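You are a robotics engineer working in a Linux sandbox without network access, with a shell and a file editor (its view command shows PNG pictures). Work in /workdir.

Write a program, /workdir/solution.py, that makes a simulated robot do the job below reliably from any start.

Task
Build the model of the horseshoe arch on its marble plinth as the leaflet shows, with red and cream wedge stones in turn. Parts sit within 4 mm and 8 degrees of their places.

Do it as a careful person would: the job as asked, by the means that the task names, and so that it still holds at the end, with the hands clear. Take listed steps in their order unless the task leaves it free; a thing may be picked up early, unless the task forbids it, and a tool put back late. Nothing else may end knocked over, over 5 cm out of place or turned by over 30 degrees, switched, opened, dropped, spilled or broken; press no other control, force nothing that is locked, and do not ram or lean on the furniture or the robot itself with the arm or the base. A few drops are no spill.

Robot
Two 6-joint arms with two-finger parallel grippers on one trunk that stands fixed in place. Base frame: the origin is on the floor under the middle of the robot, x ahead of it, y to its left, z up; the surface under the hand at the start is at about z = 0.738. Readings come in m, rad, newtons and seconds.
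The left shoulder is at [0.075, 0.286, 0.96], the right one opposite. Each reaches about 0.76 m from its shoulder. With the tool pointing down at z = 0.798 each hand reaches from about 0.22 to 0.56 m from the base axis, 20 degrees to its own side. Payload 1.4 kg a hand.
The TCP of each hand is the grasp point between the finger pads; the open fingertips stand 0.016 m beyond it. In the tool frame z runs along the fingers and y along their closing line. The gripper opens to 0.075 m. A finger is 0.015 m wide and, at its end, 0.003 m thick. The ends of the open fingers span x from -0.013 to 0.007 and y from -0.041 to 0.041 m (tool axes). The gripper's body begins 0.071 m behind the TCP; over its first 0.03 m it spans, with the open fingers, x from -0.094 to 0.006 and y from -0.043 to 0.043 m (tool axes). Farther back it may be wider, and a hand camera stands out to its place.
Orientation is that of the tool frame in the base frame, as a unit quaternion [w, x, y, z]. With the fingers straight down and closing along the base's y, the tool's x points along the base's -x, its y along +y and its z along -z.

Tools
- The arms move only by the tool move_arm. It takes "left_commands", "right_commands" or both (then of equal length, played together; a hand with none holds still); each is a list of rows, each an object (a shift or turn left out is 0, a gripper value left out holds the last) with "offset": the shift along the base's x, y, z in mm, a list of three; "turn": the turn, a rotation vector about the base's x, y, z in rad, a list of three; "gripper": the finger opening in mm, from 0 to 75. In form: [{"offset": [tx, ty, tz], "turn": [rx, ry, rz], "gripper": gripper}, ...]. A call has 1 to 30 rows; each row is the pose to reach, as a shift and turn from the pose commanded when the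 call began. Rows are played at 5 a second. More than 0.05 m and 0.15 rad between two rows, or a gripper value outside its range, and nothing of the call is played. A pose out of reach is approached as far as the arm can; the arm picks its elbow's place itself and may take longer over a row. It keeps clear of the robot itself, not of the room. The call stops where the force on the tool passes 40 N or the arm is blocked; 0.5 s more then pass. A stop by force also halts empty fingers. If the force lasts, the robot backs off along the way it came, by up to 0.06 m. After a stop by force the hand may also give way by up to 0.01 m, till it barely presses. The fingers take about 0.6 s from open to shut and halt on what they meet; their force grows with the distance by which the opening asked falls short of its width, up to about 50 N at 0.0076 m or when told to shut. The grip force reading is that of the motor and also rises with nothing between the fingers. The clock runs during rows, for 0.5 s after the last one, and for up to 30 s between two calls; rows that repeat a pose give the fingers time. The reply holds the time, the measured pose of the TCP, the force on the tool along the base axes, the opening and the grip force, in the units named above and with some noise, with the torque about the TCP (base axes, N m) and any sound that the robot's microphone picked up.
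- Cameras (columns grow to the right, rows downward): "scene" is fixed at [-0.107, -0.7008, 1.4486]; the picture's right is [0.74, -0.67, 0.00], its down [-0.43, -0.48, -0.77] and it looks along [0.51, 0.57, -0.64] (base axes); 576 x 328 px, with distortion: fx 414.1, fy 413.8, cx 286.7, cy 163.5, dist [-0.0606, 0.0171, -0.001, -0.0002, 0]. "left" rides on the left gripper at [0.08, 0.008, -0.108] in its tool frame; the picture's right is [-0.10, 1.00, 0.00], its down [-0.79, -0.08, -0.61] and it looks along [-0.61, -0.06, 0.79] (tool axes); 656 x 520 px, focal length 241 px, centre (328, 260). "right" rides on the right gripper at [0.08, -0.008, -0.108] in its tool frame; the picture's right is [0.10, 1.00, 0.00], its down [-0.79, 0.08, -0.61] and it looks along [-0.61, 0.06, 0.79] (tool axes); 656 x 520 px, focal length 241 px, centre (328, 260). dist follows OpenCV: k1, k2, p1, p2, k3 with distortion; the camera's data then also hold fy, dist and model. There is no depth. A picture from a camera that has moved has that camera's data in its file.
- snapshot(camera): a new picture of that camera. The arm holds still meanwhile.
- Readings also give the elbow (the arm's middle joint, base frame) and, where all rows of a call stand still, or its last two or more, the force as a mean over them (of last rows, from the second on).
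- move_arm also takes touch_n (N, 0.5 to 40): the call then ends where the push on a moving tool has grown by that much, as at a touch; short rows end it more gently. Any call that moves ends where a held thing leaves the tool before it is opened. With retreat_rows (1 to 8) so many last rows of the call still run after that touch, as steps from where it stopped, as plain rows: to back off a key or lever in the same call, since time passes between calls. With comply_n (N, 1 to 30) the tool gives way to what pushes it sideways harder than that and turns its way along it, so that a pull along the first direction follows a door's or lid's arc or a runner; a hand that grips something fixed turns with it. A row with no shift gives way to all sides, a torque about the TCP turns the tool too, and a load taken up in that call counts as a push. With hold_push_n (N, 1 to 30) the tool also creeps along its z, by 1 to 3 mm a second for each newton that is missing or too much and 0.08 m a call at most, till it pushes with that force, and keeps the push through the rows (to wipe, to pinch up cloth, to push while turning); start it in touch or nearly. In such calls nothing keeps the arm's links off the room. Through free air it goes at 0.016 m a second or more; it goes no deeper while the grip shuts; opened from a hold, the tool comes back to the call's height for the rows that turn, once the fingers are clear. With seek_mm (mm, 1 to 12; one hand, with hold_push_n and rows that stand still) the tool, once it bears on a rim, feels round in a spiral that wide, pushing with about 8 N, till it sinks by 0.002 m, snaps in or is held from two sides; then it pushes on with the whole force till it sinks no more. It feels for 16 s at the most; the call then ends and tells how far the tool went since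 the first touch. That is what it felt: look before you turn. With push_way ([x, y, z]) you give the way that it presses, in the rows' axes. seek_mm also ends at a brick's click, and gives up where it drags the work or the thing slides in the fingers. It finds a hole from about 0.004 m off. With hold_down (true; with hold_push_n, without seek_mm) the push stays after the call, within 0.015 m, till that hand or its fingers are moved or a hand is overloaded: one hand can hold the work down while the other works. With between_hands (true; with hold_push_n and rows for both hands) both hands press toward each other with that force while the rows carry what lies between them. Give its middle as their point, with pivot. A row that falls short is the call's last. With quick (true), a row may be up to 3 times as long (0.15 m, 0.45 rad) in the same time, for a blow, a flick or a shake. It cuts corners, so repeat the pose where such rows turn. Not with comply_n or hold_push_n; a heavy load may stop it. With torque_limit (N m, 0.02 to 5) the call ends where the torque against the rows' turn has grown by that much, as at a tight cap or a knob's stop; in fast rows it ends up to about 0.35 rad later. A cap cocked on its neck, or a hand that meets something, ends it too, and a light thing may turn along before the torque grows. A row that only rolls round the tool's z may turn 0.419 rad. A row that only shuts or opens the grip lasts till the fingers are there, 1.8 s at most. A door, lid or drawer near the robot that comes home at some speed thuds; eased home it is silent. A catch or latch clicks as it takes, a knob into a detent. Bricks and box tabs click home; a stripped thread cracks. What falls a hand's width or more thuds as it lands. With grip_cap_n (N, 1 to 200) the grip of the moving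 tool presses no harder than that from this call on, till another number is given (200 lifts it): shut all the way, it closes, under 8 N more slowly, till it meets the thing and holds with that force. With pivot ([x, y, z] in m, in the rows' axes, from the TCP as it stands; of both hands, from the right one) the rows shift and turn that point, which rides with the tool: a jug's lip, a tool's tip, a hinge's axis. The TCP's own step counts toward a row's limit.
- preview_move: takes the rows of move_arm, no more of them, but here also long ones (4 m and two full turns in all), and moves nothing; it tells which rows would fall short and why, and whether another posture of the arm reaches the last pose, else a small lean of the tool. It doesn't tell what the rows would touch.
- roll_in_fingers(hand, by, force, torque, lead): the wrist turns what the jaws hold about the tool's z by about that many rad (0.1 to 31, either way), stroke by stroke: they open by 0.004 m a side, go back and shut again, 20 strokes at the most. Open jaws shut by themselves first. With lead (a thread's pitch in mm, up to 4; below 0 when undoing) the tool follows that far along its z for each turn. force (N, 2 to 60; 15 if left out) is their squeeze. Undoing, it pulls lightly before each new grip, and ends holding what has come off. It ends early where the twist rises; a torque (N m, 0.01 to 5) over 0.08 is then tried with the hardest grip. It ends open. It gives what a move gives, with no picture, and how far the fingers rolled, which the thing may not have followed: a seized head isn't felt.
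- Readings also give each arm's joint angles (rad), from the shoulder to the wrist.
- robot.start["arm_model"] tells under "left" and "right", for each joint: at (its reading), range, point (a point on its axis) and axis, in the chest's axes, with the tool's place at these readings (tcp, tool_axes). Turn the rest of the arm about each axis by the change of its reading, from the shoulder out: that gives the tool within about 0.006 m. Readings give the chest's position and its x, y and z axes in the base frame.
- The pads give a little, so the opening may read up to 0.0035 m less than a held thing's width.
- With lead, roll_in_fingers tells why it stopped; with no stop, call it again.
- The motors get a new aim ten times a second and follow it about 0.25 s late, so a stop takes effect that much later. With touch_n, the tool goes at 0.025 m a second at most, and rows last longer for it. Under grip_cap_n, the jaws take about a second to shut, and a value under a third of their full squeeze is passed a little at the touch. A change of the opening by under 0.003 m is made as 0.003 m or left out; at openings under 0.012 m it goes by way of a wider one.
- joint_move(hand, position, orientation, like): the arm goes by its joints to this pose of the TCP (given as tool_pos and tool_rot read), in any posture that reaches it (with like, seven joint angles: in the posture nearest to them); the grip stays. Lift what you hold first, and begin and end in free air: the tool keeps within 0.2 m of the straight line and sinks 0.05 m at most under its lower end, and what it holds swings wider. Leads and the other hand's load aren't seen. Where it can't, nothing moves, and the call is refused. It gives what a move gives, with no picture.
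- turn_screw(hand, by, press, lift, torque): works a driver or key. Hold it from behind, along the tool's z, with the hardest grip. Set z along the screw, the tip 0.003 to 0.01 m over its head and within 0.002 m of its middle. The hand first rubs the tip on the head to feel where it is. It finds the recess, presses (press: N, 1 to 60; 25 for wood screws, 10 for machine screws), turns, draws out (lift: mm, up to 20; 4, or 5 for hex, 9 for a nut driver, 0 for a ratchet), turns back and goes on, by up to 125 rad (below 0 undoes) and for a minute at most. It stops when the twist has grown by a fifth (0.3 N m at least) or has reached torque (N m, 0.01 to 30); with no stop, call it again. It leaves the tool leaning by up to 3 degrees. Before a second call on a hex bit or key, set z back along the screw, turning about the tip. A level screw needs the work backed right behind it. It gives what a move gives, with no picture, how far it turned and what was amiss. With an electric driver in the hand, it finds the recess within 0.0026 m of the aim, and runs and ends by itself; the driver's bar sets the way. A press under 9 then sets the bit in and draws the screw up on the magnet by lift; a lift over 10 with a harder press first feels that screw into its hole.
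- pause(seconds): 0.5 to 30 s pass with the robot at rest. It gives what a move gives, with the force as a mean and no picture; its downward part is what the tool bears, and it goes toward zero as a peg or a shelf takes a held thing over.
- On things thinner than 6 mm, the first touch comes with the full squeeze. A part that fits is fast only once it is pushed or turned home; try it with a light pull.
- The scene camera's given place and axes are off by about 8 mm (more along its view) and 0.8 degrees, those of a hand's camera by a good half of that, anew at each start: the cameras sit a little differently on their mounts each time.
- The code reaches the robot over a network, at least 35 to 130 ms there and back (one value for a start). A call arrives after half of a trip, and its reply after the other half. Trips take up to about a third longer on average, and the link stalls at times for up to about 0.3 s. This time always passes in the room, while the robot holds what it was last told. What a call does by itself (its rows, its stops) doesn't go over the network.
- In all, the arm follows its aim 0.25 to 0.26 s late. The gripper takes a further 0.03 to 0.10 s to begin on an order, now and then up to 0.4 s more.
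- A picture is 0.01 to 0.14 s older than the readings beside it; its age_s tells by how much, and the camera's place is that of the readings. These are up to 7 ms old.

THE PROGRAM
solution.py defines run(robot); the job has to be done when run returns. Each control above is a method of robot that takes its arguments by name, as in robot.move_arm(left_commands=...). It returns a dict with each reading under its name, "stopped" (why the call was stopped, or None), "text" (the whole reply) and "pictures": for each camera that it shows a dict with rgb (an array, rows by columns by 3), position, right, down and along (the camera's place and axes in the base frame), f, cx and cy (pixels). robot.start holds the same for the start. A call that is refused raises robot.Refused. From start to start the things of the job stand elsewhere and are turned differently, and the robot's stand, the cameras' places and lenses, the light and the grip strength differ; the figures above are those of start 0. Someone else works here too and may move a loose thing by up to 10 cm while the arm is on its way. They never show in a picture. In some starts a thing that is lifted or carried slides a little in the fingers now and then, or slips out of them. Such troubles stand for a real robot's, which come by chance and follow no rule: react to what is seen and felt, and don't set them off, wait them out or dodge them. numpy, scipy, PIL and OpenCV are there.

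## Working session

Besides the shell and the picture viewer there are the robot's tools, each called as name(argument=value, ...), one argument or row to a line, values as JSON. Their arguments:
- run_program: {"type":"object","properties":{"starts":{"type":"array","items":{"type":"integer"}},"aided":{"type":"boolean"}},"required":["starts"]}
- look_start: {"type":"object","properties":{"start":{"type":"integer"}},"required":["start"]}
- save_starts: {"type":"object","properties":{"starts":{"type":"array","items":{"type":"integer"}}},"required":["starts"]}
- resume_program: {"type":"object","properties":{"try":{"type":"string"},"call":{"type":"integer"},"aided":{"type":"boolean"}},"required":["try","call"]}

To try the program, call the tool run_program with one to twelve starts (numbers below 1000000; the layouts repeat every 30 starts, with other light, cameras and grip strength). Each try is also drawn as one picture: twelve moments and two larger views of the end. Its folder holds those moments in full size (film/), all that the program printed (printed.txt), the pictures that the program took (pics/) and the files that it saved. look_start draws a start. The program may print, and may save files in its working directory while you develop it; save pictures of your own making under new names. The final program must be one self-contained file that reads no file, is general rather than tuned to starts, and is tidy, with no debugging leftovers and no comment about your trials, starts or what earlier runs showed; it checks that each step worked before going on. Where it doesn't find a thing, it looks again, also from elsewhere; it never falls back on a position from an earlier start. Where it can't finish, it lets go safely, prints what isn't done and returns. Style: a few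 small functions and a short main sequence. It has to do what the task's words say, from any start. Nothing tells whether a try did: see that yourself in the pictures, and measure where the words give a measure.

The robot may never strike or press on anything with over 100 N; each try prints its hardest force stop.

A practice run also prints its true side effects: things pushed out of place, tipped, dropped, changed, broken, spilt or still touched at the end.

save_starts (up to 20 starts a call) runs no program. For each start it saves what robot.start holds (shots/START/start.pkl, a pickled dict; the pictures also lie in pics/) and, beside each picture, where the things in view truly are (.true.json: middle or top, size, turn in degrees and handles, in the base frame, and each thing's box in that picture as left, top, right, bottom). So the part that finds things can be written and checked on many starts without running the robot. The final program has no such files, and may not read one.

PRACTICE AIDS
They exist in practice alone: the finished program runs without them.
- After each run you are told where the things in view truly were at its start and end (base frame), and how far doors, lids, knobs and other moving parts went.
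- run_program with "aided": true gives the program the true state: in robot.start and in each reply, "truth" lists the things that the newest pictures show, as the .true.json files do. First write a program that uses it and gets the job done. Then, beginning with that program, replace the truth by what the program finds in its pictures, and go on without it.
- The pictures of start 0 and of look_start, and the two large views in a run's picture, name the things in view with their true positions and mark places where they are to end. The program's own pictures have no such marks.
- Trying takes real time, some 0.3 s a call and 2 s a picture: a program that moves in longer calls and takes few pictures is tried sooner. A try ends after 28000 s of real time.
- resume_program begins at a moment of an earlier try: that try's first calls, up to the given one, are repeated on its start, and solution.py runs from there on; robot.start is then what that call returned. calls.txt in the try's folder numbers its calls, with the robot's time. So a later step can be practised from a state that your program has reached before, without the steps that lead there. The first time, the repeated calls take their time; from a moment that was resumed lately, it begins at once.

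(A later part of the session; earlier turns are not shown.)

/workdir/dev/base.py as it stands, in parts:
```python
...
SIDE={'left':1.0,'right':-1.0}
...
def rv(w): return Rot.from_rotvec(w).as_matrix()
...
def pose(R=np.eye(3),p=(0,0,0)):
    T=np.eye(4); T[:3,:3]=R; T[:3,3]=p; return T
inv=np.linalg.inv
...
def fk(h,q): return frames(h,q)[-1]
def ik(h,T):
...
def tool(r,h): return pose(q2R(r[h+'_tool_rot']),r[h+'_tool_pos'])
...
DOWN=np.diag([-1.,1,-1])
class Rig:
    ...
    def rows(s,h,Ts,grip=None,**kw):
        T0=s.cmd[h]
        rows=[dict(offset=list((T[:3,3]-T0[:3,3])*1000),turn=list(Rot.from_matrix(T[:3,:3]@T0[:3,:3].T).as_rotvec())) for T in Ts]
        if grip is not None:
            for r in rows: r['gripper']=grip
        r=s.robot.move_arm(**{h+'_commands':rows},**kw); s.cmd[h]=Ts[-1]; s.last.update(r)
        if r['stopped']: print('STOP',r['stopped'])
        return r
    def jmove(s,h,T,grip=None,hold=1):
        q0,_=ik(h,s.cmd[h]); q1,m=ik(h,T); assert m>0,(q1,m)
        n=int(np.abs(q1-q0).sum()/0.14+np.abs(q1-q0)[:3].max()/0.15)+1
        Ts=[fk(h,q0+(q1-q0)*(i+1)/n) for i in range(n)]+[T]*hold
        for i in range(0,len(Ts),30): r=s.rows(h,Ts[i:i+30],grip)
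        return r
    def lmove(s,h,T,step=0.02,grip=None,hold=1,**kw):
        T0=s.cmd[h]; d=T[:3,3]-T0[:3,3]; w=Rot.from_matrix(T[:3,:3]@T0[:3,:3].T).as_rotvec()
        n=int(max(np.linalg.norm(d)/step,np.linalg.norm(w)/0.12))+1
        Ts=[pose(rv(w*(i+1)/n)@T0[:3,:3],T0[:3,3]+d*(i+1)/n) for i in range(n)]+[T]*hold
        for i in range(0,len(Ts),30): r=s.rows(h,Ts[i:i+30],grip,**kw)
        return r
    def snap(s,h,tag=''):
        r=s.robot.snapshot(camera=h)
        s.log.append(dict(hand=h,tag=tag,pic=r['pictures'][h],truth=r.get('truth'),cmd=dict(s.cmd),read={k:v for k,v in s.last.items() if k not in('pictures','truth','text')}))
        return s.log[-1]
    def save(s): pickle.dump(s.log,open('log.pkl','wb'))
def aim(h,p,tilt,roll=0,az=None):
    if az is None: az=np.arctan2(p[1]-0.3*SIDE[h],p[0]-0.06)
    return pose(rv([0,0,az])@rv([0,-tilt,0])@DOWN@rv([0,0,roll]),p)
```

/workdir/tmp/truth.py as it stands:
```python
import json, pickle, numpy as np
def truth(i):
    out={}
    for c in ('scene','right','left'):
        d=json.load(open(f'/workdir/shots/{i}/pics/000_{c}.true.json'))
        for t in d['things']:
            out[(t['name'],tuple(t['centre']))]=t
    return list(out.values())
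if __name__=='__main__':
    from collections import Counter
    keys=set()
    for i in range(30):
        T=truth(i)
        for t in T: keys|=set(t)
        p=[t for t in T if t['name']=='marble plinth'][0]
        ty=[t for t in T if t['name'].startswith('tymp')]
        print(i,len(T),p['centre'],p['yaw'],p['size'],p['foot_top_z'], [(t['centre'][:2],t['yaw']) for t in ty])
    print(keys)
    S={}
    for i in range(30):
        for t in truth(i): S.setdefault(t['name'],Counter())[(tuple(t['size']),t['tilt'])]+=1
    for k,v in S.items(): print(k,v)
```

View /workdir/tmp/a.png

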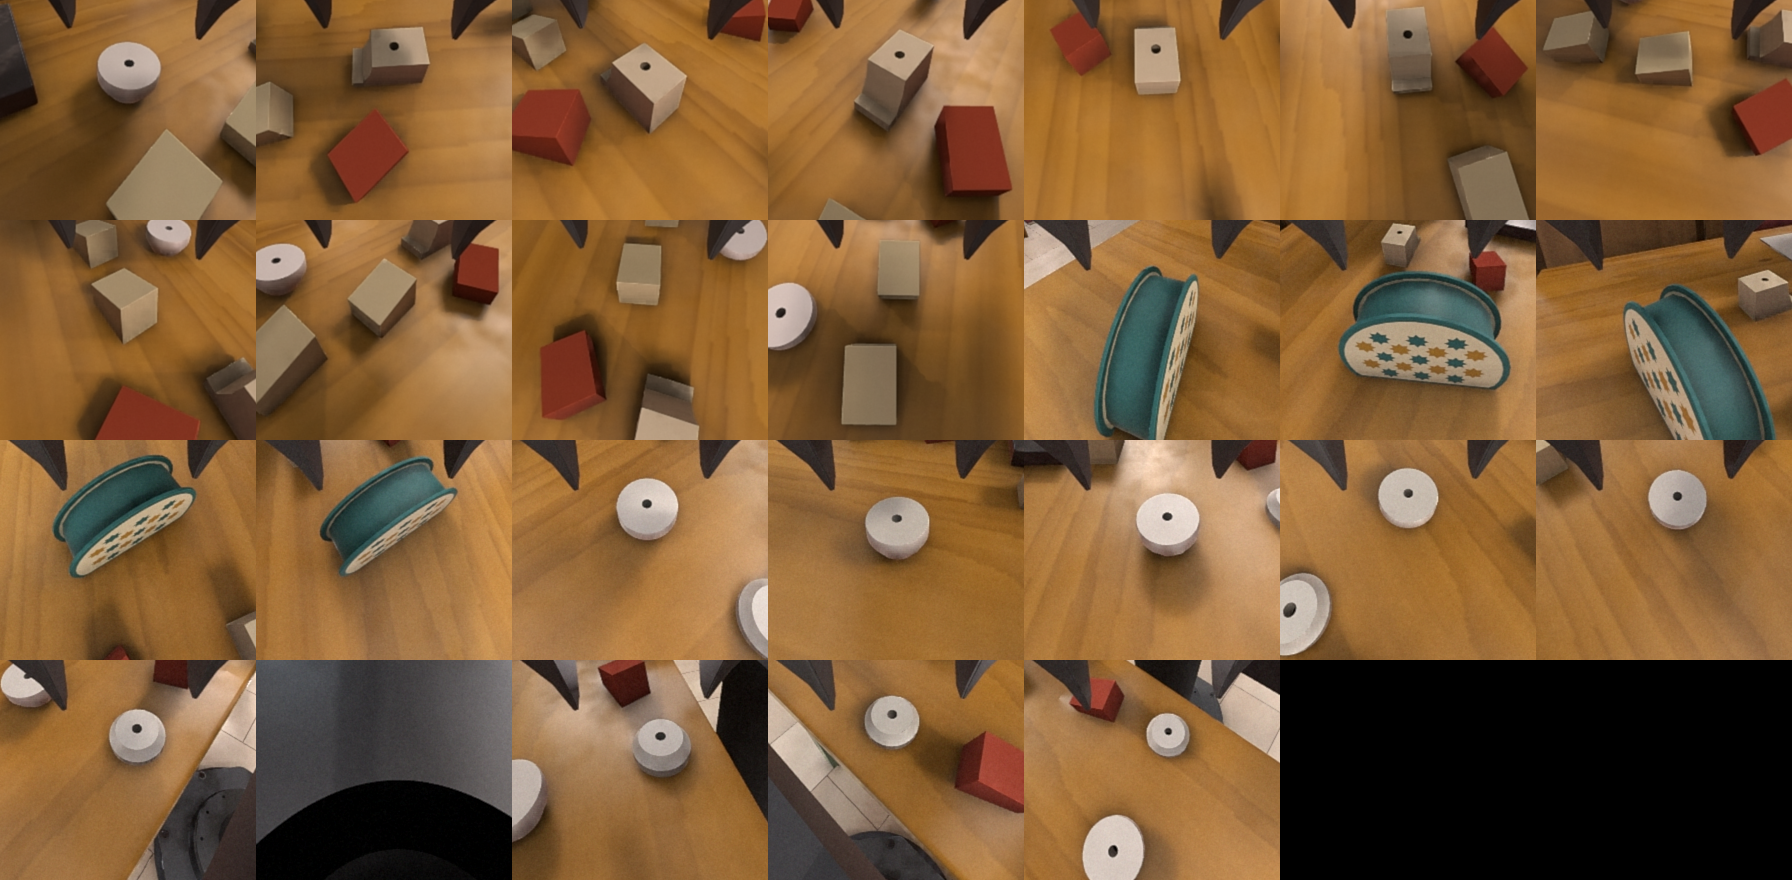

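```bash
cd /workdir; python3 - <<'E'
import sys; sys.path[:0]=['dev','tmp']
from base import *
import cv2
L=pickle.load(open('runs/005_start0/log.pkl','rb'))
for i,l in enumerate(L):
    e=(tool(l['read'],l['hand'])[:3,3]-l['cmd'][l['hand']][:3,3])*1000
    if np.abs(e).max()>5: print(i,e,tool(l['read'],l['hand'])[:3,3],l['pic']['position'],l['read'][l['hand']+'_force'])
ims=[cv2.resize(L[i]['pic']['rgb'][y:y+130,x:x+150,::-1][::-1,::-1],None,fx=3,fy=3,interpolation=cv2.INTER_CUBIC) for i,x,y in ((21,245,150),(27,255,130),(29,255,50),(73,255,50),(90,255,50),(56,290,90),(54,240,110),(46,255,50))]
top=np.vstack([np.hstack(ims[:4]),np.hstack(ims[4:])])
b=np.hstack([cv2.resize(L[i]['pic']['rgb'][::-1,::-1,::-1],(600,476)) for i in (29,46,60)])
cv2.imwrite('tmp/a.png',np.vstack([top,b]))
E
```

```text
96 [ 0.7 -0.5 47.2] [0.2287 0.1525 0.8412] [0.2808 0.1985 0.956 ] [0.3, -0.3, 0.9]
97 [-2.   1.  47.3] [0.586  0.164  0.9853] [0.4675 0.2025 1.0352] [-1.6, 0.3, -0.4]
98 [-1.2  0.3 44. ] [0.5868 0.1633 0.892 ] [0.4685 0.2017 0.9424] [2.9, -0.8, -0.4]
```

View /workdir/tmp/a.png

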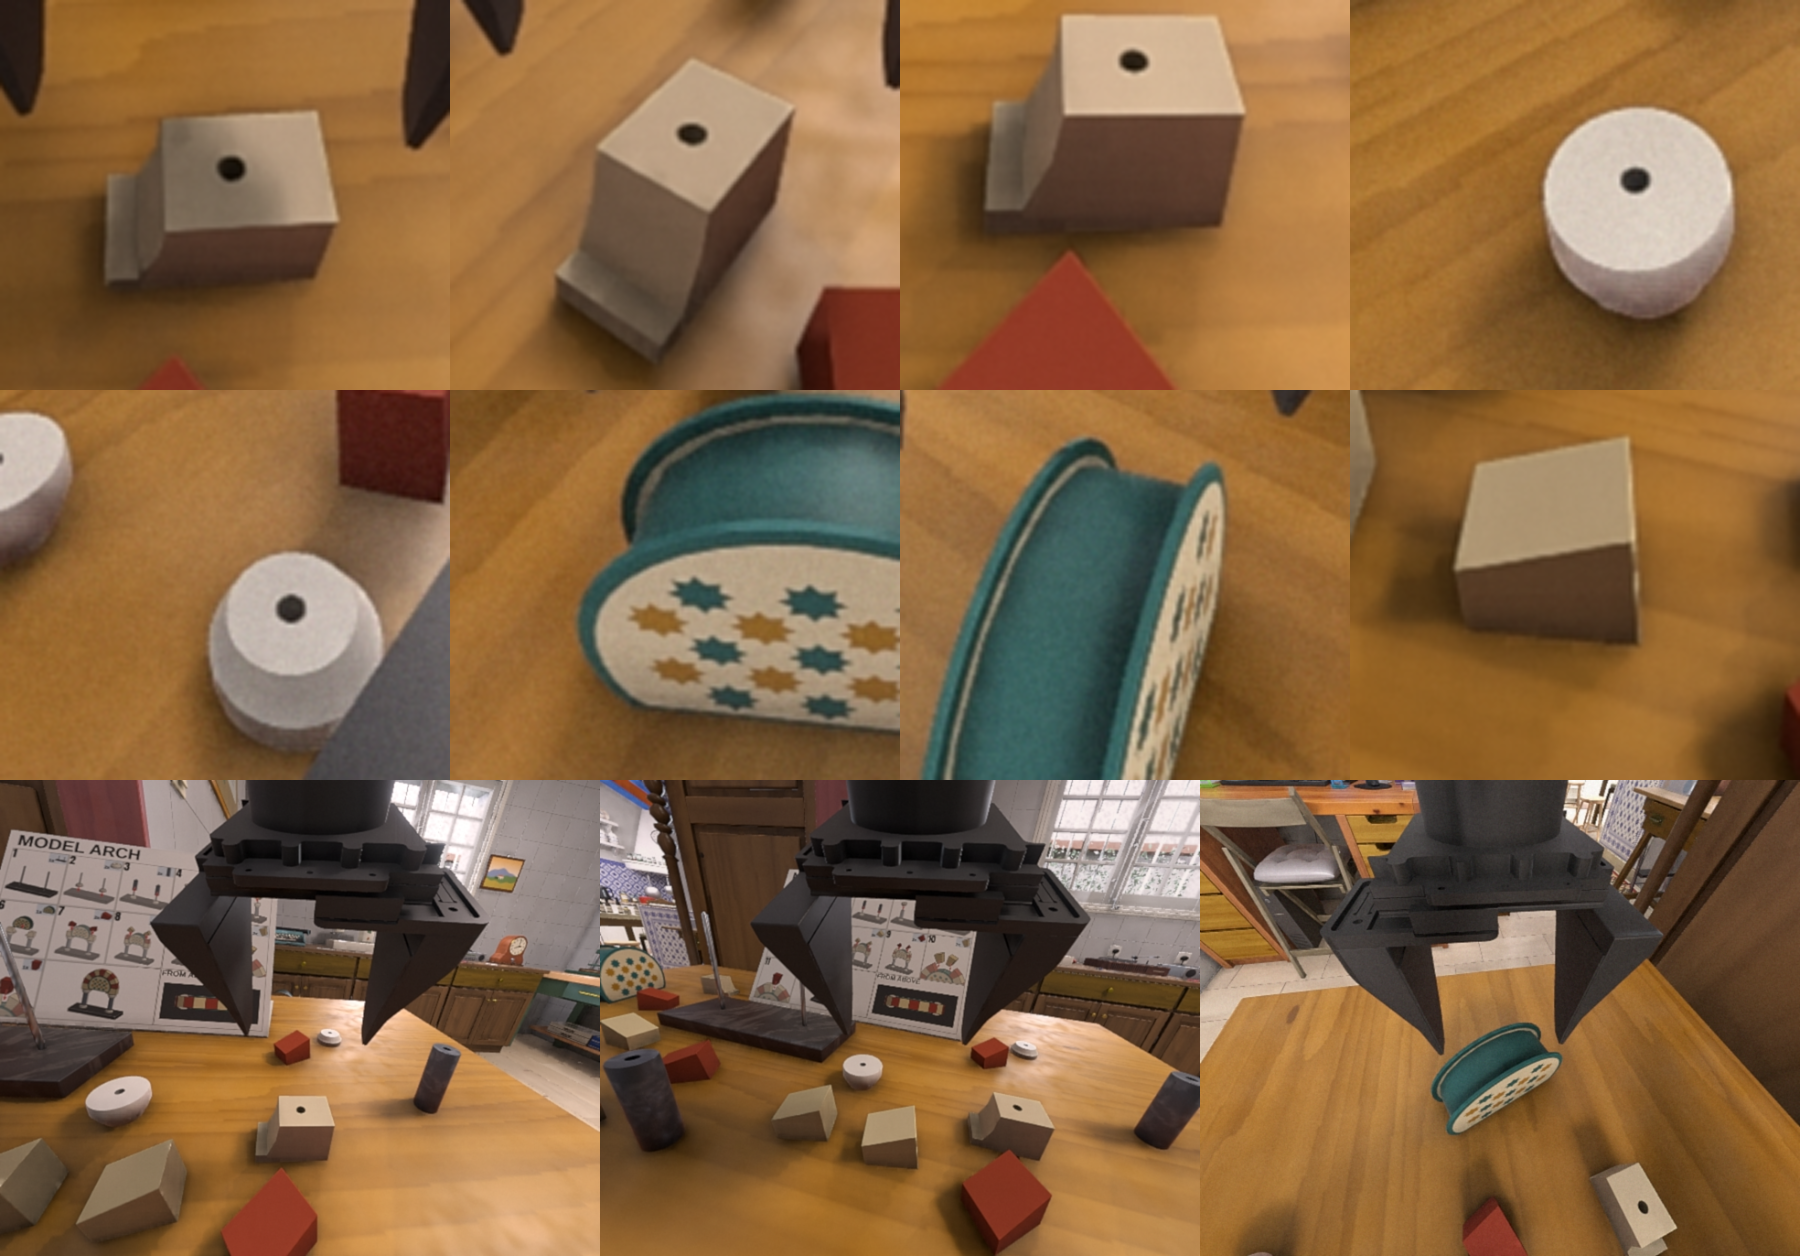

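```bash
cd /workdir
cat > solution.py <<'E'
import sys; sys.path.insert(0,'/workdir/dev')
from base import *
def look(h,target,d,dist):
    """camera looks along d at target from dist"""
    best=None; d=np.array(d,float)/np.linalg.norm(d); v=np.array([-0.3,0,0.954])
    R0=Rot.align_vectors([d],[v])[0].as_matrix()
    for a in np.linspace(-np.pi,np.pi,72):
        R=rv(d*a)@R0; T=pose(R,np.array(target)-d*dist-R@[0.08,0,-0.108]); q,m=ik(h,T)
        if best is None or m>best[0]: best=(m,T)
    return best[1]
def run(robot):
    g=Rig(robot)
    T=robot.start['truth']; z0=T[0]['foot_top_z'][0]
    park={h:aim(h,[0.25,0.45*SIDE[h],1.0],0.1) for h in SIDE}
    g.jmove('left',park['left'])
    A=aim('right',[0.42,-0.05,1.08],0.9,0,0.0)
    g.jmove('right',A)
    mid=(A@[-0.02,0,-0.08,1])[:3]
    for d in ([0,-1,0],[0.3,-1,0],[0,-1,-0.3],[0,-1,0.25]):
        g.jmove('left',look('left',mid,d,0.27)); g.snap('left','side')
    g.jmove('left',look('left',mid,[0,-1,0],0.33))
    for s in (1,-1):
        B=A@pose(p=[-0.044,0,0])@pose(rv([0,0,s*np.pi/2]))@pose(p=[0.044,0,0])
        g.jmove('right',B,grip=75); g.snap('left','front')
        g.lmove('right',B,grip=30,hold=4); g.snap('left','front30')
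    g.jmove('right',A,grip=75)
    g.jmove('left',park['left'])
    S=aim('right',[0.40,-0.03,1.08],1.45,0,1.2)
    for i,dz in ((5,0.012),(6,0.05),(7,0.018),(8,0.024)):
        c=T[i]['centre']; tilt=0.25 if i==5 else 0
        P=aim('right',[c[0],c[1],z0+dz+0.005],tilt,0,np.pi/2 if i==8 else None); H=P.copy(); H[2,3]+=0.12
        g.jmove('right',park['right']); g.jmove('right',H,grip=75); g.lmove('right',P); g.snap('right','pre')
        r=g.lmove('right',P,grip=0,hold=6,grip_cap_n=15); print(r['text']); g.snap('right','grip')
        g.lmove('right',H); g.snap('right','up'); g.jmove('right',park['right']); g.jmove('right',S); g.snap('right','show')
        tgt=(S@[0,0,dz,1])[:3]
        for d in (-S[:3,2],-S[:3,2]+[0,0,-0.6]):
            g.jmove('left',look('left',tgt,d,0.17)); g.snap('left','under')
        g.jmove('left',park['left']); g.jmove('right',park['right']); g.jmove('right',H); g.lmove('right',P); g.lmove('right',P,grip=75,hold=4); g.lmove('right',H)
    g.jmove('right',park['right'])
    for d in ([1,-0.3,-0.3],[1,-0.8,-0.4],[1,-0.5,-1.]):
        g.jmove('left',look('left',[0.477,0.034,0.91],d,0.18)); g.snap('left','rod')
    g.jmove('left',park['left'])
    g.save()
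E
python3 - <<'E'
import sys; sys.path[:0]=['dev','tmp','.']
from base import *
import solution, json
class Fake:
    start=pickle.load(open('shots/0/start.pkl','rb')); start['truth']=json.load(open('shots/0/pics/000_right.true.json'))['things']
    def move_arm(s,**k): return dict(stopped=None,text='')
    def snapshot(s,camera): return dict(pictures={camera:None})
os.chdir('tmp'); solution.run(Fake()); print('ok')
E
```

```text
Traceback (most recent call last):
  File "<stdin>", line 8, in <module>
  File "/workdir/solution.py", line 24, in run
    g.jmove('right',B,grip=75); g.snap('left','front')
    ~~~~~~~^^^^^^^^^^^^^^^^^^^
  File "/workdir/dev/base.py", line 55, in jmove
    q0,_=ik(h,s.cmd[h]); q1,m=ik(h,T); assert m>0,(q1,m)
                                              ^^^
AssertionError: (array([0.7714, 0.1605, 1.4422, 0.8041, 2.1485, 2.1145]), np.float64(-0.05550518285123829))
```

```bash
cd /workdir; sed -i 's/s\*np.pi\/2\]))@pose(p=\[0.044/s*1.45]))@pose(p=[0.044/' solution.py; cat > dev/dry.py <<'E'
import sys; sys.path[:0]=['/workdir/dev','/workdir/tmp','/workdir']
from base import *
import solution, json
class Fake:
    start=pickle.load(open('/workdir/shots/0/start.pkl','rb')); start['truth']=json.load(open('/workdir/shots/0/pics/000_right.true.json'))['things']
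    def move_arm(s,**k): return dict(stopped=None,text='')
    def snapshot(s,camera): return dict(pictures={camera:None})
os.chdir('/workdir/tmp'); solution.run(Fake()); print('ok')
E
python3 dev/dry.py 2>&1 | tail -8
```

```text
ok
```

run_program(
  starts=[0],
  aided=true,
)

```text
start 0: the program ran to its end; ended at 459 s after 139 calls; force stops 0; side effects: none; picture: runs/006_start0/film.png
truly, at the start (base frame, m): marble plinth middle [0.475, -0.041, 0.818], turned 88.0 degrees; column foot middle [0.228, 0.153, 0.746], turned -4.0 degrees; column shaft middle [0.297, -0.111, 0.773], turned -164.0 degrees; column capital middle [0.319, 0.173, 0.75], turned 177.0 degrees; springer block middle [0.588, 0.163, 0.756], turned 98.0 degrees; column foot middle [0.558, -0.441, 0.746], turned -87.0 degrees; column shaft middle [0.418, -0.517, 0.773], turned -31.0 degrees; column capital middle [0.407, -0.227, 0.75], turned -112.0 degrees; springer block middle [0.375, -0.37, 0.756], turned -90.0 degrees; tympanum panel middle [0.506, 0.279, 0.782], turned 20.0 degrees; red wedge stone middle [0.243, 0.079, 0.751], turned -70.0 degrees; cream wedge stone middle [0.338, -0.203, 0.751], turned -78.0 degrees; red wedge stone middle [0.481, 0.166, 0.751], turned -64.0 degrees; cream wedge stone middle [0.337, -0.277, 0.751], turned -79.0 degrees; red wedge stone middle [0.361, -0.052, 0.751], turned -58.0 degrees; cream wedge stone middle [0.387, 0.066, 0.751], turned -92.0 degrees
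truly, at the end (base frame, m): marble plinth middle [0.475, -0.041, 0.818], turned 88.0 degrees; column shaft middle [0.297, -0.111, 0.773], turned -164.0 degrees; springer block middle [0.588, 0.163, 0.756], turned 98.0 degrees; column foot middle [0.558, -0.442, 0.746], turned -89.0 degrees; column shaft middle [0.419, -0.519, 0.773], turned -31.0 degrees; column capital middle [0.382, -0.151, 0.75], turned 130.0 degrees; springer block middle [0.377, -0.371, 0.756], turned -86.0 degrees; tympanum panel middle [0.506, 0.279, 0.782], turned 20.0 degrees; cream wedge stone middle [0.338, -0.203, 0.751], turned -78.0 degrees; red wedge stone middle [0.481, 0.166, 0.751], turned -64.0 degrees; cream wedge stone middle [0.337, -0.277, 0.751], turned -79.0 degrees; red wedge stone middle [0.361, -0.052, 0.751], turned -58.0 degrees; cream wedge stone middle [0.387, 0.066, 0.751], turned -92.0 degrees; red wedge stone middle [0.508, -0.378, 0.751], turned -60.0 degrees; cream wedge stone middle [0.288, -0.032, 0.751], turned -103.0 degrees; red wedge stone middle [0.31, -0.355, 0.751], turned -54.0 degrees
ft_tool_rot: [0.049, -0.327, 0.944, 0.013]
left_force: [1.8, 1.3, 0.4]
left_mean force: [1.21, 0.27, 0.65]
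left_moment: [-0.02, -0.02, 0.0]
left_width: 0.0749
left_gripper_force: 0.1
left_joint angles: [-0.668, -0.028, 0.0, 1.758, 1.311, 1.562, -0.003]
left_elbow: [0.07, 0.308, 1.2241]
right_tool_pos: [0.4172, -0.5174, 0.7935]
right_tool_rot: [-0.001, 0.271, 0.963, 0.001]
right_force: [-1.7, 0.2, 0.3]
right_mean force: [-0.67, 0.4, 0.13]
right_moment: [-0.01, -0.02, -0.02]
right_width: 0.0238
right_gripper_force: 13.8
right_joint angles: [-0.548, 0.901, 0.0, 1.278, 0.965, 1.569, 0.0]
right_elbow: [0.2541, -0.4179, 1.1241]
right joints allow a turn about the tool's z of: [2.094, -2.094]
chest position: [0.0001, 0.0001, 0.9601]
chest axes: [[1.0, 0.0, 0.0], [0.0, 1.0, 0.0], [0.0, 0.0, 1.0]]
time: 269.9
left_tool_pos: [0.2508, 0.4491, 1.0009]
left_tool_rot: [0.048, -0.328, 0.943, 0.015]
left_force: [0.3, -0.5, 0.5]
left_mean force: [1.02, 0.63, 0.61]
left_moment: [-0.01, 0.01, -0.03]
left_width: 0.0749
left_gripper_force: 0.2
left_joint angles: [-0.665, -0.035, 0.0, 1.765, 1.312, 1.569, 0.005]
left_elbow: [0.068, 0.3071, 1.2241]
right_tool_pos: [0.4064, -0.227, 0.762]
right_tool_rot: [0.002, -0.103, 0.995, -0.001]
right_force: [-1.0, -1.3, 0.5]
right_mean force: [0.42, -0.13, 0.17]
right_moment: [-0.02, 0.01, 0.06]
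right_width: 0.0
right_gripper_force: 0.0
right_joint angles: [0.208, 0.735, 0.0, 1.731, 0.672, 1.573, 0.002]
right_elbow: [0.2531, -0.2591, 1.1562]
right joints allow a turn about the tool's z of: [2.094, -2.094]
chest position: [0.0001, 0.0001, 0.9601]
chest axes: [[1.0, 0.0, 0.0], [0.0, 1.0, 0.0], [0.0, 0.0, 1.0]]
time: 357.2
left_tool_pos: [0.2517, 0.4503, 0.9999]
left_tool_rot: [0.047, -0.325, 0.944, 0.013]
left_force: [1.1, 0.8, 0.1]
left_mean force: [1.18, 0.57, 0.69]
left_moment: [0.01, 0.0, -0.03]
left_width: 0.0749
left_gripper_force: 0.0
left_joint angles: [-0.668, -0.028, 0.0, 1.763, 1.311, 1.564, -0.005]
left_elbow: [0.07, 0.3079, 1.224]
right_tool_pos: [0.3739, -0.3694, 0.7669]
right_tool_rot: [0.0, -0.706, 0.708, 0.0]
right_force: [-0.4, 0.3, -0.1]
right_mean force: [-0.69, -0.09, 0.14]
right_moment: [0.0, -0.01, -0.01]
right_width: 0.03
right_gripper_force: 13.6
right_joint angles: [-0.08, 0.49, 0.0, 2.149, 0.503, 1.571, -1.649]
right_elbow: [0.2041, -0.312, 1.1931]
right joints allow a turn about the tool's z of: [3.84, -0.349]
chest position: [0.0001, 0.0001, 0.9601]
chest axes: [[1.0, 0.0, 0.0], [0.0, 1.0, 0.0], [0.0, 0.0, 1.0]]
```

```bash
cd /workdir; python3 - <<'E'
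import sys; sys.path[:0]=['dev','tmp']
from base import *
import cv2
L=pickle.load(open('runs/006_start0/log.pkl','rb'))
print([(i,l['tag']) for i,l in enumerate(L)])
print([(i,l['read']['time'],t['centre'][:2]) for i,l in enumerate(L) for t in l['truth'] if t['name']=='column capital' and t['centre'][1]<0 and 16<i<22])
ims=[L[i]['pic']['rgb'][:330,100:550,::-1][::-1,::-1] for i in (0,1,2,3,4,5,6,7,12,13,18,19,30,31,32,34)]
cv2.imwrite('tmp/a.png',np.vstack([np.hstack(ims[i:i+4]) for i in range(0,16,4)]))
E
```

```text
[(0, 'side'), (1, 'side'), (2, 'side'), (3, 'side'), (4, 'front'), (5, 'front30'), (6, 'front'), (7, 'front30'), (8, 'pre'), (9, 'grip'), (10, 'up'), (11, 'show'), (12, 'under'), (13, 'under'), (14, 'pre'), (15, 'grip'), (16, 'up'), (17, 'show'), (18, 'under'), (19, 'under'), (20, 'pre'), (21, 'grip'), (22, 'up'), (23, 'show'), (24, 'under'), (25, 'under'), (26, 'pre'), (27, 'grip'), (28, 'up'), (29, 'show'), (30, 'under'), (31, 'under'), (32, 'rod'), (33, 'rod'), (34, 'rod')]
[(17, 198.5, [0.407, -0.227]), (18, 210.7, [0.407, -0.227]), (19, 223.2, [0.407, -0.227]), (20, 263.4, [0.387, -0.154]), (21, 269.9, [0.382, -0.151])]
```

View /workdir/tmp/a.png

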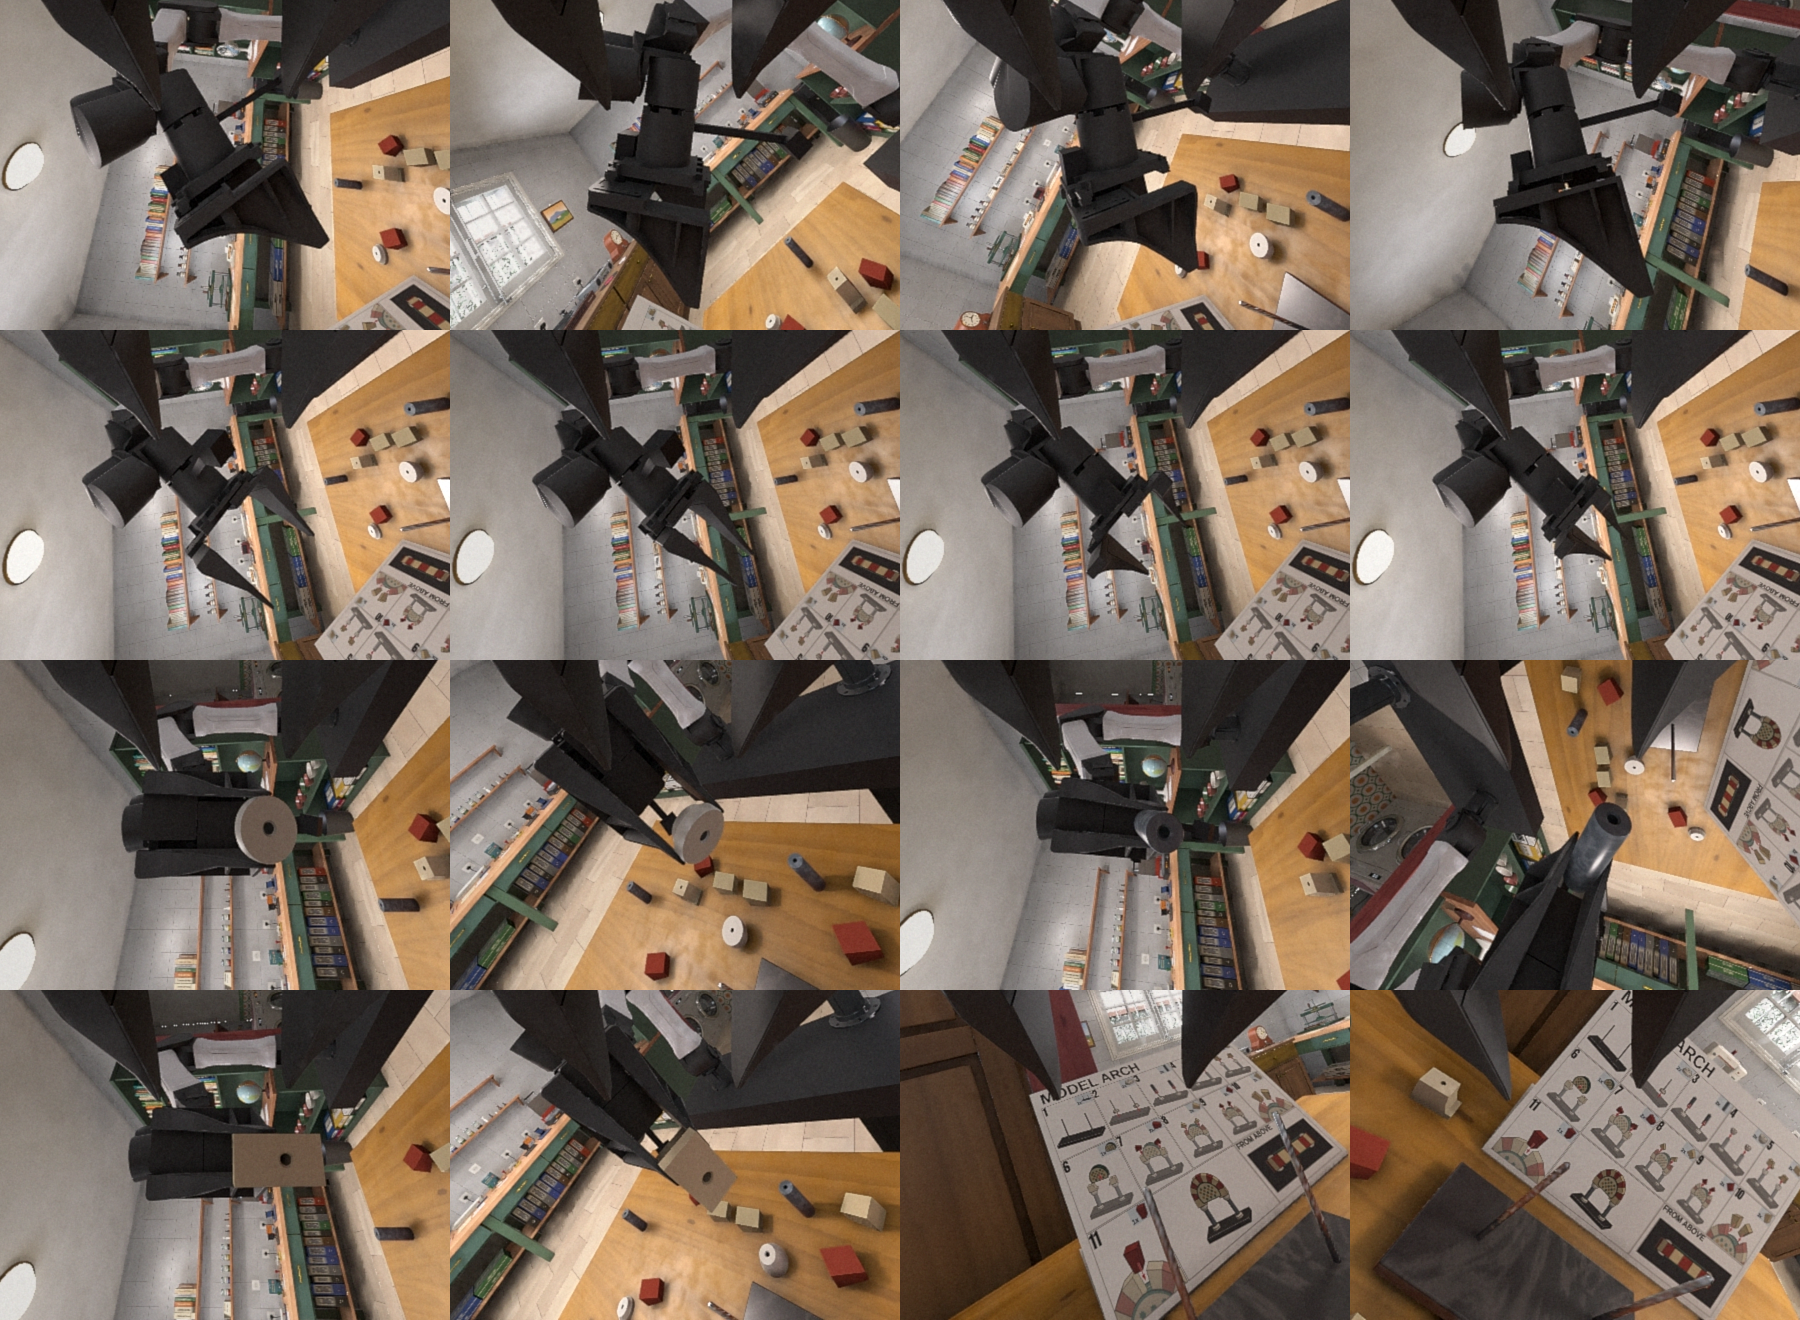

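```bash
cd /workdir; cat > solution.py <<'E'
import sys; sys.path.insert(0,'/workdir/dev')
from base import *
def run(robot):
    g=Rig(robot); C=[]; t0=time.time(); rng=np.random.default_rng(1)
    park={h:aim(h,[0.25,0.45*SIDE[h],1.0],0.1) for h in SIDE}
    for h in SIDE: g.jmove(h,park[h])
    def rec(h,tag,r): C.append((h,tag,g.cmd[h].copy(),{k:v for k,v in r.items() if k not in('pictures','truth','text')},time.time()))
    h='right'
    A=aim(h,[0.42,-0.12,1.0],0.5); rec(h,'arr',g.jmove(h,A,hold=0))
    for i in range(3): rec(h,'hold',g.rows(h,[A]))
    for ax in range(3):
        for d in (1,2,3,4,5,4,3,2,1,0,-1,-2,0):
            B=A.copy(); B[ax,3]+=d/1000; rec(h,f'{ax} {d}',g.rows(h,[B]))
    q0=ik(h,A)[0]
    for d in list(range(0,31,3))+list(range(27,-16,-3)):
        rec(h,f'j {d}',g.rows(h,[fk(h,q0+d/1000*np.array([1,1,-1,1,1,1]))]))
    t1=time.time(); s1=g.last['time']
    for h in ('right','left'):
        s=SIDE[h]
        for az,r,z,tilt,roll in ((0.9,.33,1.02,0.15,0.),(0.75,.37,1.05,0.45,0.),(0.3,.3,1.0,0.05,-0.7),(0.1,.35,1.05,0.45,0),(-0.1,.3,1.0,0.1,0.8),(-0.5,.33,1.03,0.35,0)):
            g.jmove(h,aim(h,[0.06+r*np.cos(az),s*(0.3-r*np.sin(az)),z],tilt,-s*roll),hold=0); g.snap(h,'survey')
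        P=[]
        while len(P)<16:
            az=rng.uniform(-0.3,1.0); r=rng.uniform(0.3,0.52); p=[0.06+r*np.cos(az),s*(0.3-r*np.sin(az)),rng.uniform(0.97,1.02)]
            T=pose(rv([*rng.normal(0,0.4,2),0])@rv([0,0,rng.uniform(-3,3)])@DOWN,p)
            cam=(T@[0.08,0,-0.108,1])[:3]; d=T[:3,:3]@[-0.3,0,0.95]; hit=cam+d*(0.74-cam[2])/d[2]
            if ik(h,T)[1]>0.05 and p[0]<0.48 and T[2,2]<-0.7 and 0.33<hit[0]<0.55 and abs(hit[1])<0.35: P.append(T)
        P.sort(key=lambda T:ik(h,T)[0][5])
        for T in P: g.jmove(h,T,hold=0); g.snap(h,'rand')
        g.jmove(h,park[h])
    print('real',t0,t1-t0,time.time()-t1,'sim',s1,g.last['time']-s1)
    g.save(); pickle.dump(C,open('ctl.pkl','wb'))
E
python3 - <<'E'
import re
s=open('/workdir/dev/base.py').read()
s=s.replace("""        n=int(np.abs(q1-q0).sum()/0.14+np.abs(q1-q0)[:3].max()/0.15)+1
""","""        F=np.array([fk(h,q0+(q1-q0)*i/10) for i in range(11)])
        n=int(10*max(np.linalg.norm(np.diff(F[:,:3,3],axis=0),axis=1).max()/0.04,(Rot.from_matrix(F[1:,:3,:3])*Rot.from_matrix(F[:-1,:3,:3]).inv()).magnitude().max()/0.14))+1
""")
open('/workdir/dev/base.py','w').write(s)
E
python3 dev/dry.py | tail -3
```

```text
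real 1799023597.7026064 0.011490106582641602 0.08770132064819336 sim 0.0 0.0
ok
```

run_program(
  starts=[4,9,12],
  aided=true,
)

```text
start 4: the program ran to its end; ended at 149 s after 161 calls; force stops 0; side effects: none; picture: runs/007_start4/film.png
truly, at the start (base frame, m): marble plinth middle [0.507, 0.058, 0.818], turned -92.0 degrees; column foot middle [0.471, 0.549, 0.746], turned -80.0 degrees; column shaft middle [0.317, 0.328, 0.773], turned 56.0 degrees; column capital middle [0.509, 0.335, 0.75], turned -128.0 degrees; springer block middle [0.548, 0.508, 0.756], turned 34.0 degrees; column foot middle [0.507, -0.136, 0.746], turned 99.0 degrees; column shaft middle [0.563, -0.335, 0.773], turned -106.0 degrees; column capital middle [0.531, -0.235, 0.75], turned -58.0 degrees; springer block middle [0.547, -0.422, 0.756], turned 55.0 degrees; tympanum panel middle [0.402, 0.367, 0.782], turned 115.0 degrees; red wedge stone middle [0.352, 0.208, 0.75], turned -102.0 degrees; cream wedge stone middle [0.422, -0.156, 0.75], turned -109.0 degrees; red wedge stone middle [0.513, 0.243, 0.75], turned -79.0 degrees; cream wedge stone middle [0.337, -0.234, 0.75], turned -104.0 degrees; red wedge stone middle [0.367, 0.005, 0.75], turned -83.0 degrees; cream wedge stone middle [0.413, 0.229, 0.75], turned -95.0 degrees
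truly, at the end (base frame, m): marble plinth middle [0.507, 0.058, 0.818], turned -92.0 degrees; column foot middle [0.471, 0.549, 0.746], turned -80.0 degrees; column shaft middle [0.317, 0.328, 0.773], turned 56.0 degrees; column capital middle [0.509, 0.335, 0.75], turned -128.0 degrees; springer block middle [0.548, 0.508, 0.756], turned 34.0 degrees; column foot middle [0.507, -0.136, 0.746], turned 99.0 degrees; column shaft middle [0.563, -0.335, 0.773], turned -106.0 degrees; column capital middle [0.531, -0.235, 0.75], turned -58.0 degrees; springer block middle [0.547, -0.422, 0.756], turned 55.0 degrees; tympanum panel middle [0.402, 0.367, 0.782], turned 115.0 degrees; red wedge stone middle [0.352, 0.208, 0.75], turned -102.0 degrees; cream wedge stone middle [0.422, -0.156, 0.75], turned -109.0 degrees; red wedge stone middle [0.513, 0.243, 0.75], turned -79.0 degrees; cream wedge stone middle [0.337, -0.234, 0.75], turned -104.0 degrees; red wedge stone middle [0.367, 0.005, 0.75], turned -83.0 degrees; cream wedge stone middle [0.413, 0.229, 0.75], turned -95.0 degrees
real 1799023615.0501883 35.98725461959839 76.4421923160553 sim 59.9 89.5

start 9: the program ran to its end; ended at 159 s after 161 calls; force stops 0; side effects: none; picture: runs/007_start9/film.png
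truly, at the start (base frame, m): marble plinth middle [0.461, 0.027, 0.817], turned -94.0 degrees; column foot middle [0.489, 0.412, 0.745], turned -171.0 degrees; column shaft middle [0.408, 0.278, 0.772], turned 12.0 degrees; column capital middle [0.479, 0.278, 0.749], turned -117.0 degrees; springer block middle [0.331, 0.131, 0.755], turned 172.0 degrees; column foot middle [0.333, -0.327, 0.745], turned -49.0 degrees; column shaft middle [0.465, -0.412, 0.772], turned 92.0 degrees; column capital middle [0.34, -0.246, 0.749], turned 106.0 degrees; springer block middle [0.444, -0.318, 0.755], turned 146.0 degrees; tympanum panel middle [0.244, 0.443, 0.781], turned -82.0 degrees; red wedge stone middle [0.251, 0.19, 0.749], turned -93.0 degrees; cream wedge stone middle [0.33, -0.025, 0.749], turned -56.0 degrees; red wedge stone middle [0.423, 0.35, 0.749], turned -102.0 degrees; cream wedge stone middle [0.38, -0.156, 0.749], turned -89.0 degrees; red wedge stone middle [0.262, 0.007, 0.749], turned -76.0 degrees; cream wedge stone middle [0.316, 0.228, 0.749], turned -58.0 degrees
truly, at the end (base frame, m): marble plinth middle [0.461, 0.027, 0.817], turned -94.0 degrees; column foot middle [0.489, 0.412, 0.745], turned -171.0 degrees; column shaft middle [0.408, 0.278, 0.772], turned 12.0 degrees; column capital middle [0.479, 0.278, 0.749], turned -117.0 degrees; springer block middle [0.331, 0.131, 0.755], turned 172.0 degrees; column foot middle [0.333, -0.327, 0.745], turned -49.0 degrees; column shaft middle [0.465, -0.412, 0.772], turned 92.0 degrees; column capital middle [0.34, -0.246, 0.749], turned 106.0 degrees; springer block middle [0.444, -0.318, 0.755], turned 146.0 degrees; tympanum panel middle [0.244, 0.443, 0.781], turned -82.0 degrees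; red wedge stone middle [0.251, 0.19, 0.749], turned -93.0 degrees; cream wedge stone middle [0.33, -0.025, 0.749], turned -56.0 degrees; red wedge stone middle [0.423, 0.35, 0.749], turned -102.0 degrees; cream wedge stone middle [0.38, -0.156, 0.749], turned -89.0 degrees; red wedge stone middle [0.262, 0.007, 0.749], turned -76.0 degrees; cream wedge stone middle [0.316, 0.228, 0.749], turned -58.0 degrees
real 1799023613.0333166 38.06727409362793 78.75167036056519 sim 64.7 94.39999999999999

start 12: the program ran to its end; ended at 151 s after 161 calls; force stops 0; side effects: none; picture: runs/007_start12/film.png
truly, at the start (base frame, m): marble plinth middle [0.484, 0.04, 0.813], turned -85.0 degrees; column foot middle [0.367, 0.325, 0.741], turned 50.0 degrees; column shaft middle [0.488, 0.259, 0.768], turned -43.0 degrees; column capital middle [0.528, 0.338, 0.745], turned -137.0 degrees; springer block middle [0.654, 0.36, 0.751], turned -40.0 degrees; column foot middle [0.434, -0.343, 0.741], turned -101.0 degrees; column shaft middle [0.596, -0.113, 0.768], turned 47.0 degrees; column capital middle [0.511, -0.171, 0.745], turned 88.0 degrees; springer block middle [0.65, -0.306, 0.751], turned 42.0 degrees; tympanum panel middle [0.448, 0.424, 0.777], turned -97.0 degrees; red wedge stone middle [0.381, 0.226, 0.745], turned -72.0 degrees; cream wedge stone middle [0.432, -0.151, 0.745], turned -91.0 degrees; red wedge stone middle [0.629, 0.241, 0.745], turned -70.0 degrees; cream wedge stone middle [0.418, -0.27, 0.745], turned -67.0 degrees; red wedge stone middle [0.379, -0.071, 0.745], turned -76.0 degrees; cream wedge stone middle [0.439, 0.229, 0.745], turned -91.0 degrees
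truly, at the end (base frame, m): marble plinth middle [0.484, 0.04, 0.813], turned -85.0 degrees; column foot middle [0.367, 0.325, 0.741], turned 50.0 degrees; column shaft middle [0.488, 0.259, 0.768], turned -43.0 degrees; column capital middle [0.528, 0.338, 0.745], turned -137.0 degrees; springer block middle [0.654, 0.36, 0.751], turned -40.0 degrees; column foot middle [0.434, -0.343, 0.741], turned -101.0 degrees; column shaft middle [0.596, -0.113, 0.768], turned 47.0 degrees; column capital middle [0.511, -0.171, 0.745], turned 88.0 degrees; springer block middle [0.65, -0.306, 0.751], turned 42.0 degrees; tympanum panel middle [0.448, 0.424, 0.777], turned -97.0 degrees; red wedge stone middle [0.381, 0.226, 0.745], turned -72.0 degrees; cream wedge stone middle [0.432, -0.151, 0.745], turned -91.0 degrees; red wedge stone middle [0.629, 0.241, 0.745], turned -70.0 degrees; cream wedge stone middle [0.418, -0.27, 0.745], turned -67.0 degrees; red wedge stone middle [0.379, -0.071, 0.745], turned -76.0 degrees; cream wedge stone middle [0.439, 0.229, 0.745], turned -91.0 degrees
real 1799023615.0145864 36.35365653038025 75.67134881019592 sim 61.0 89.9
```

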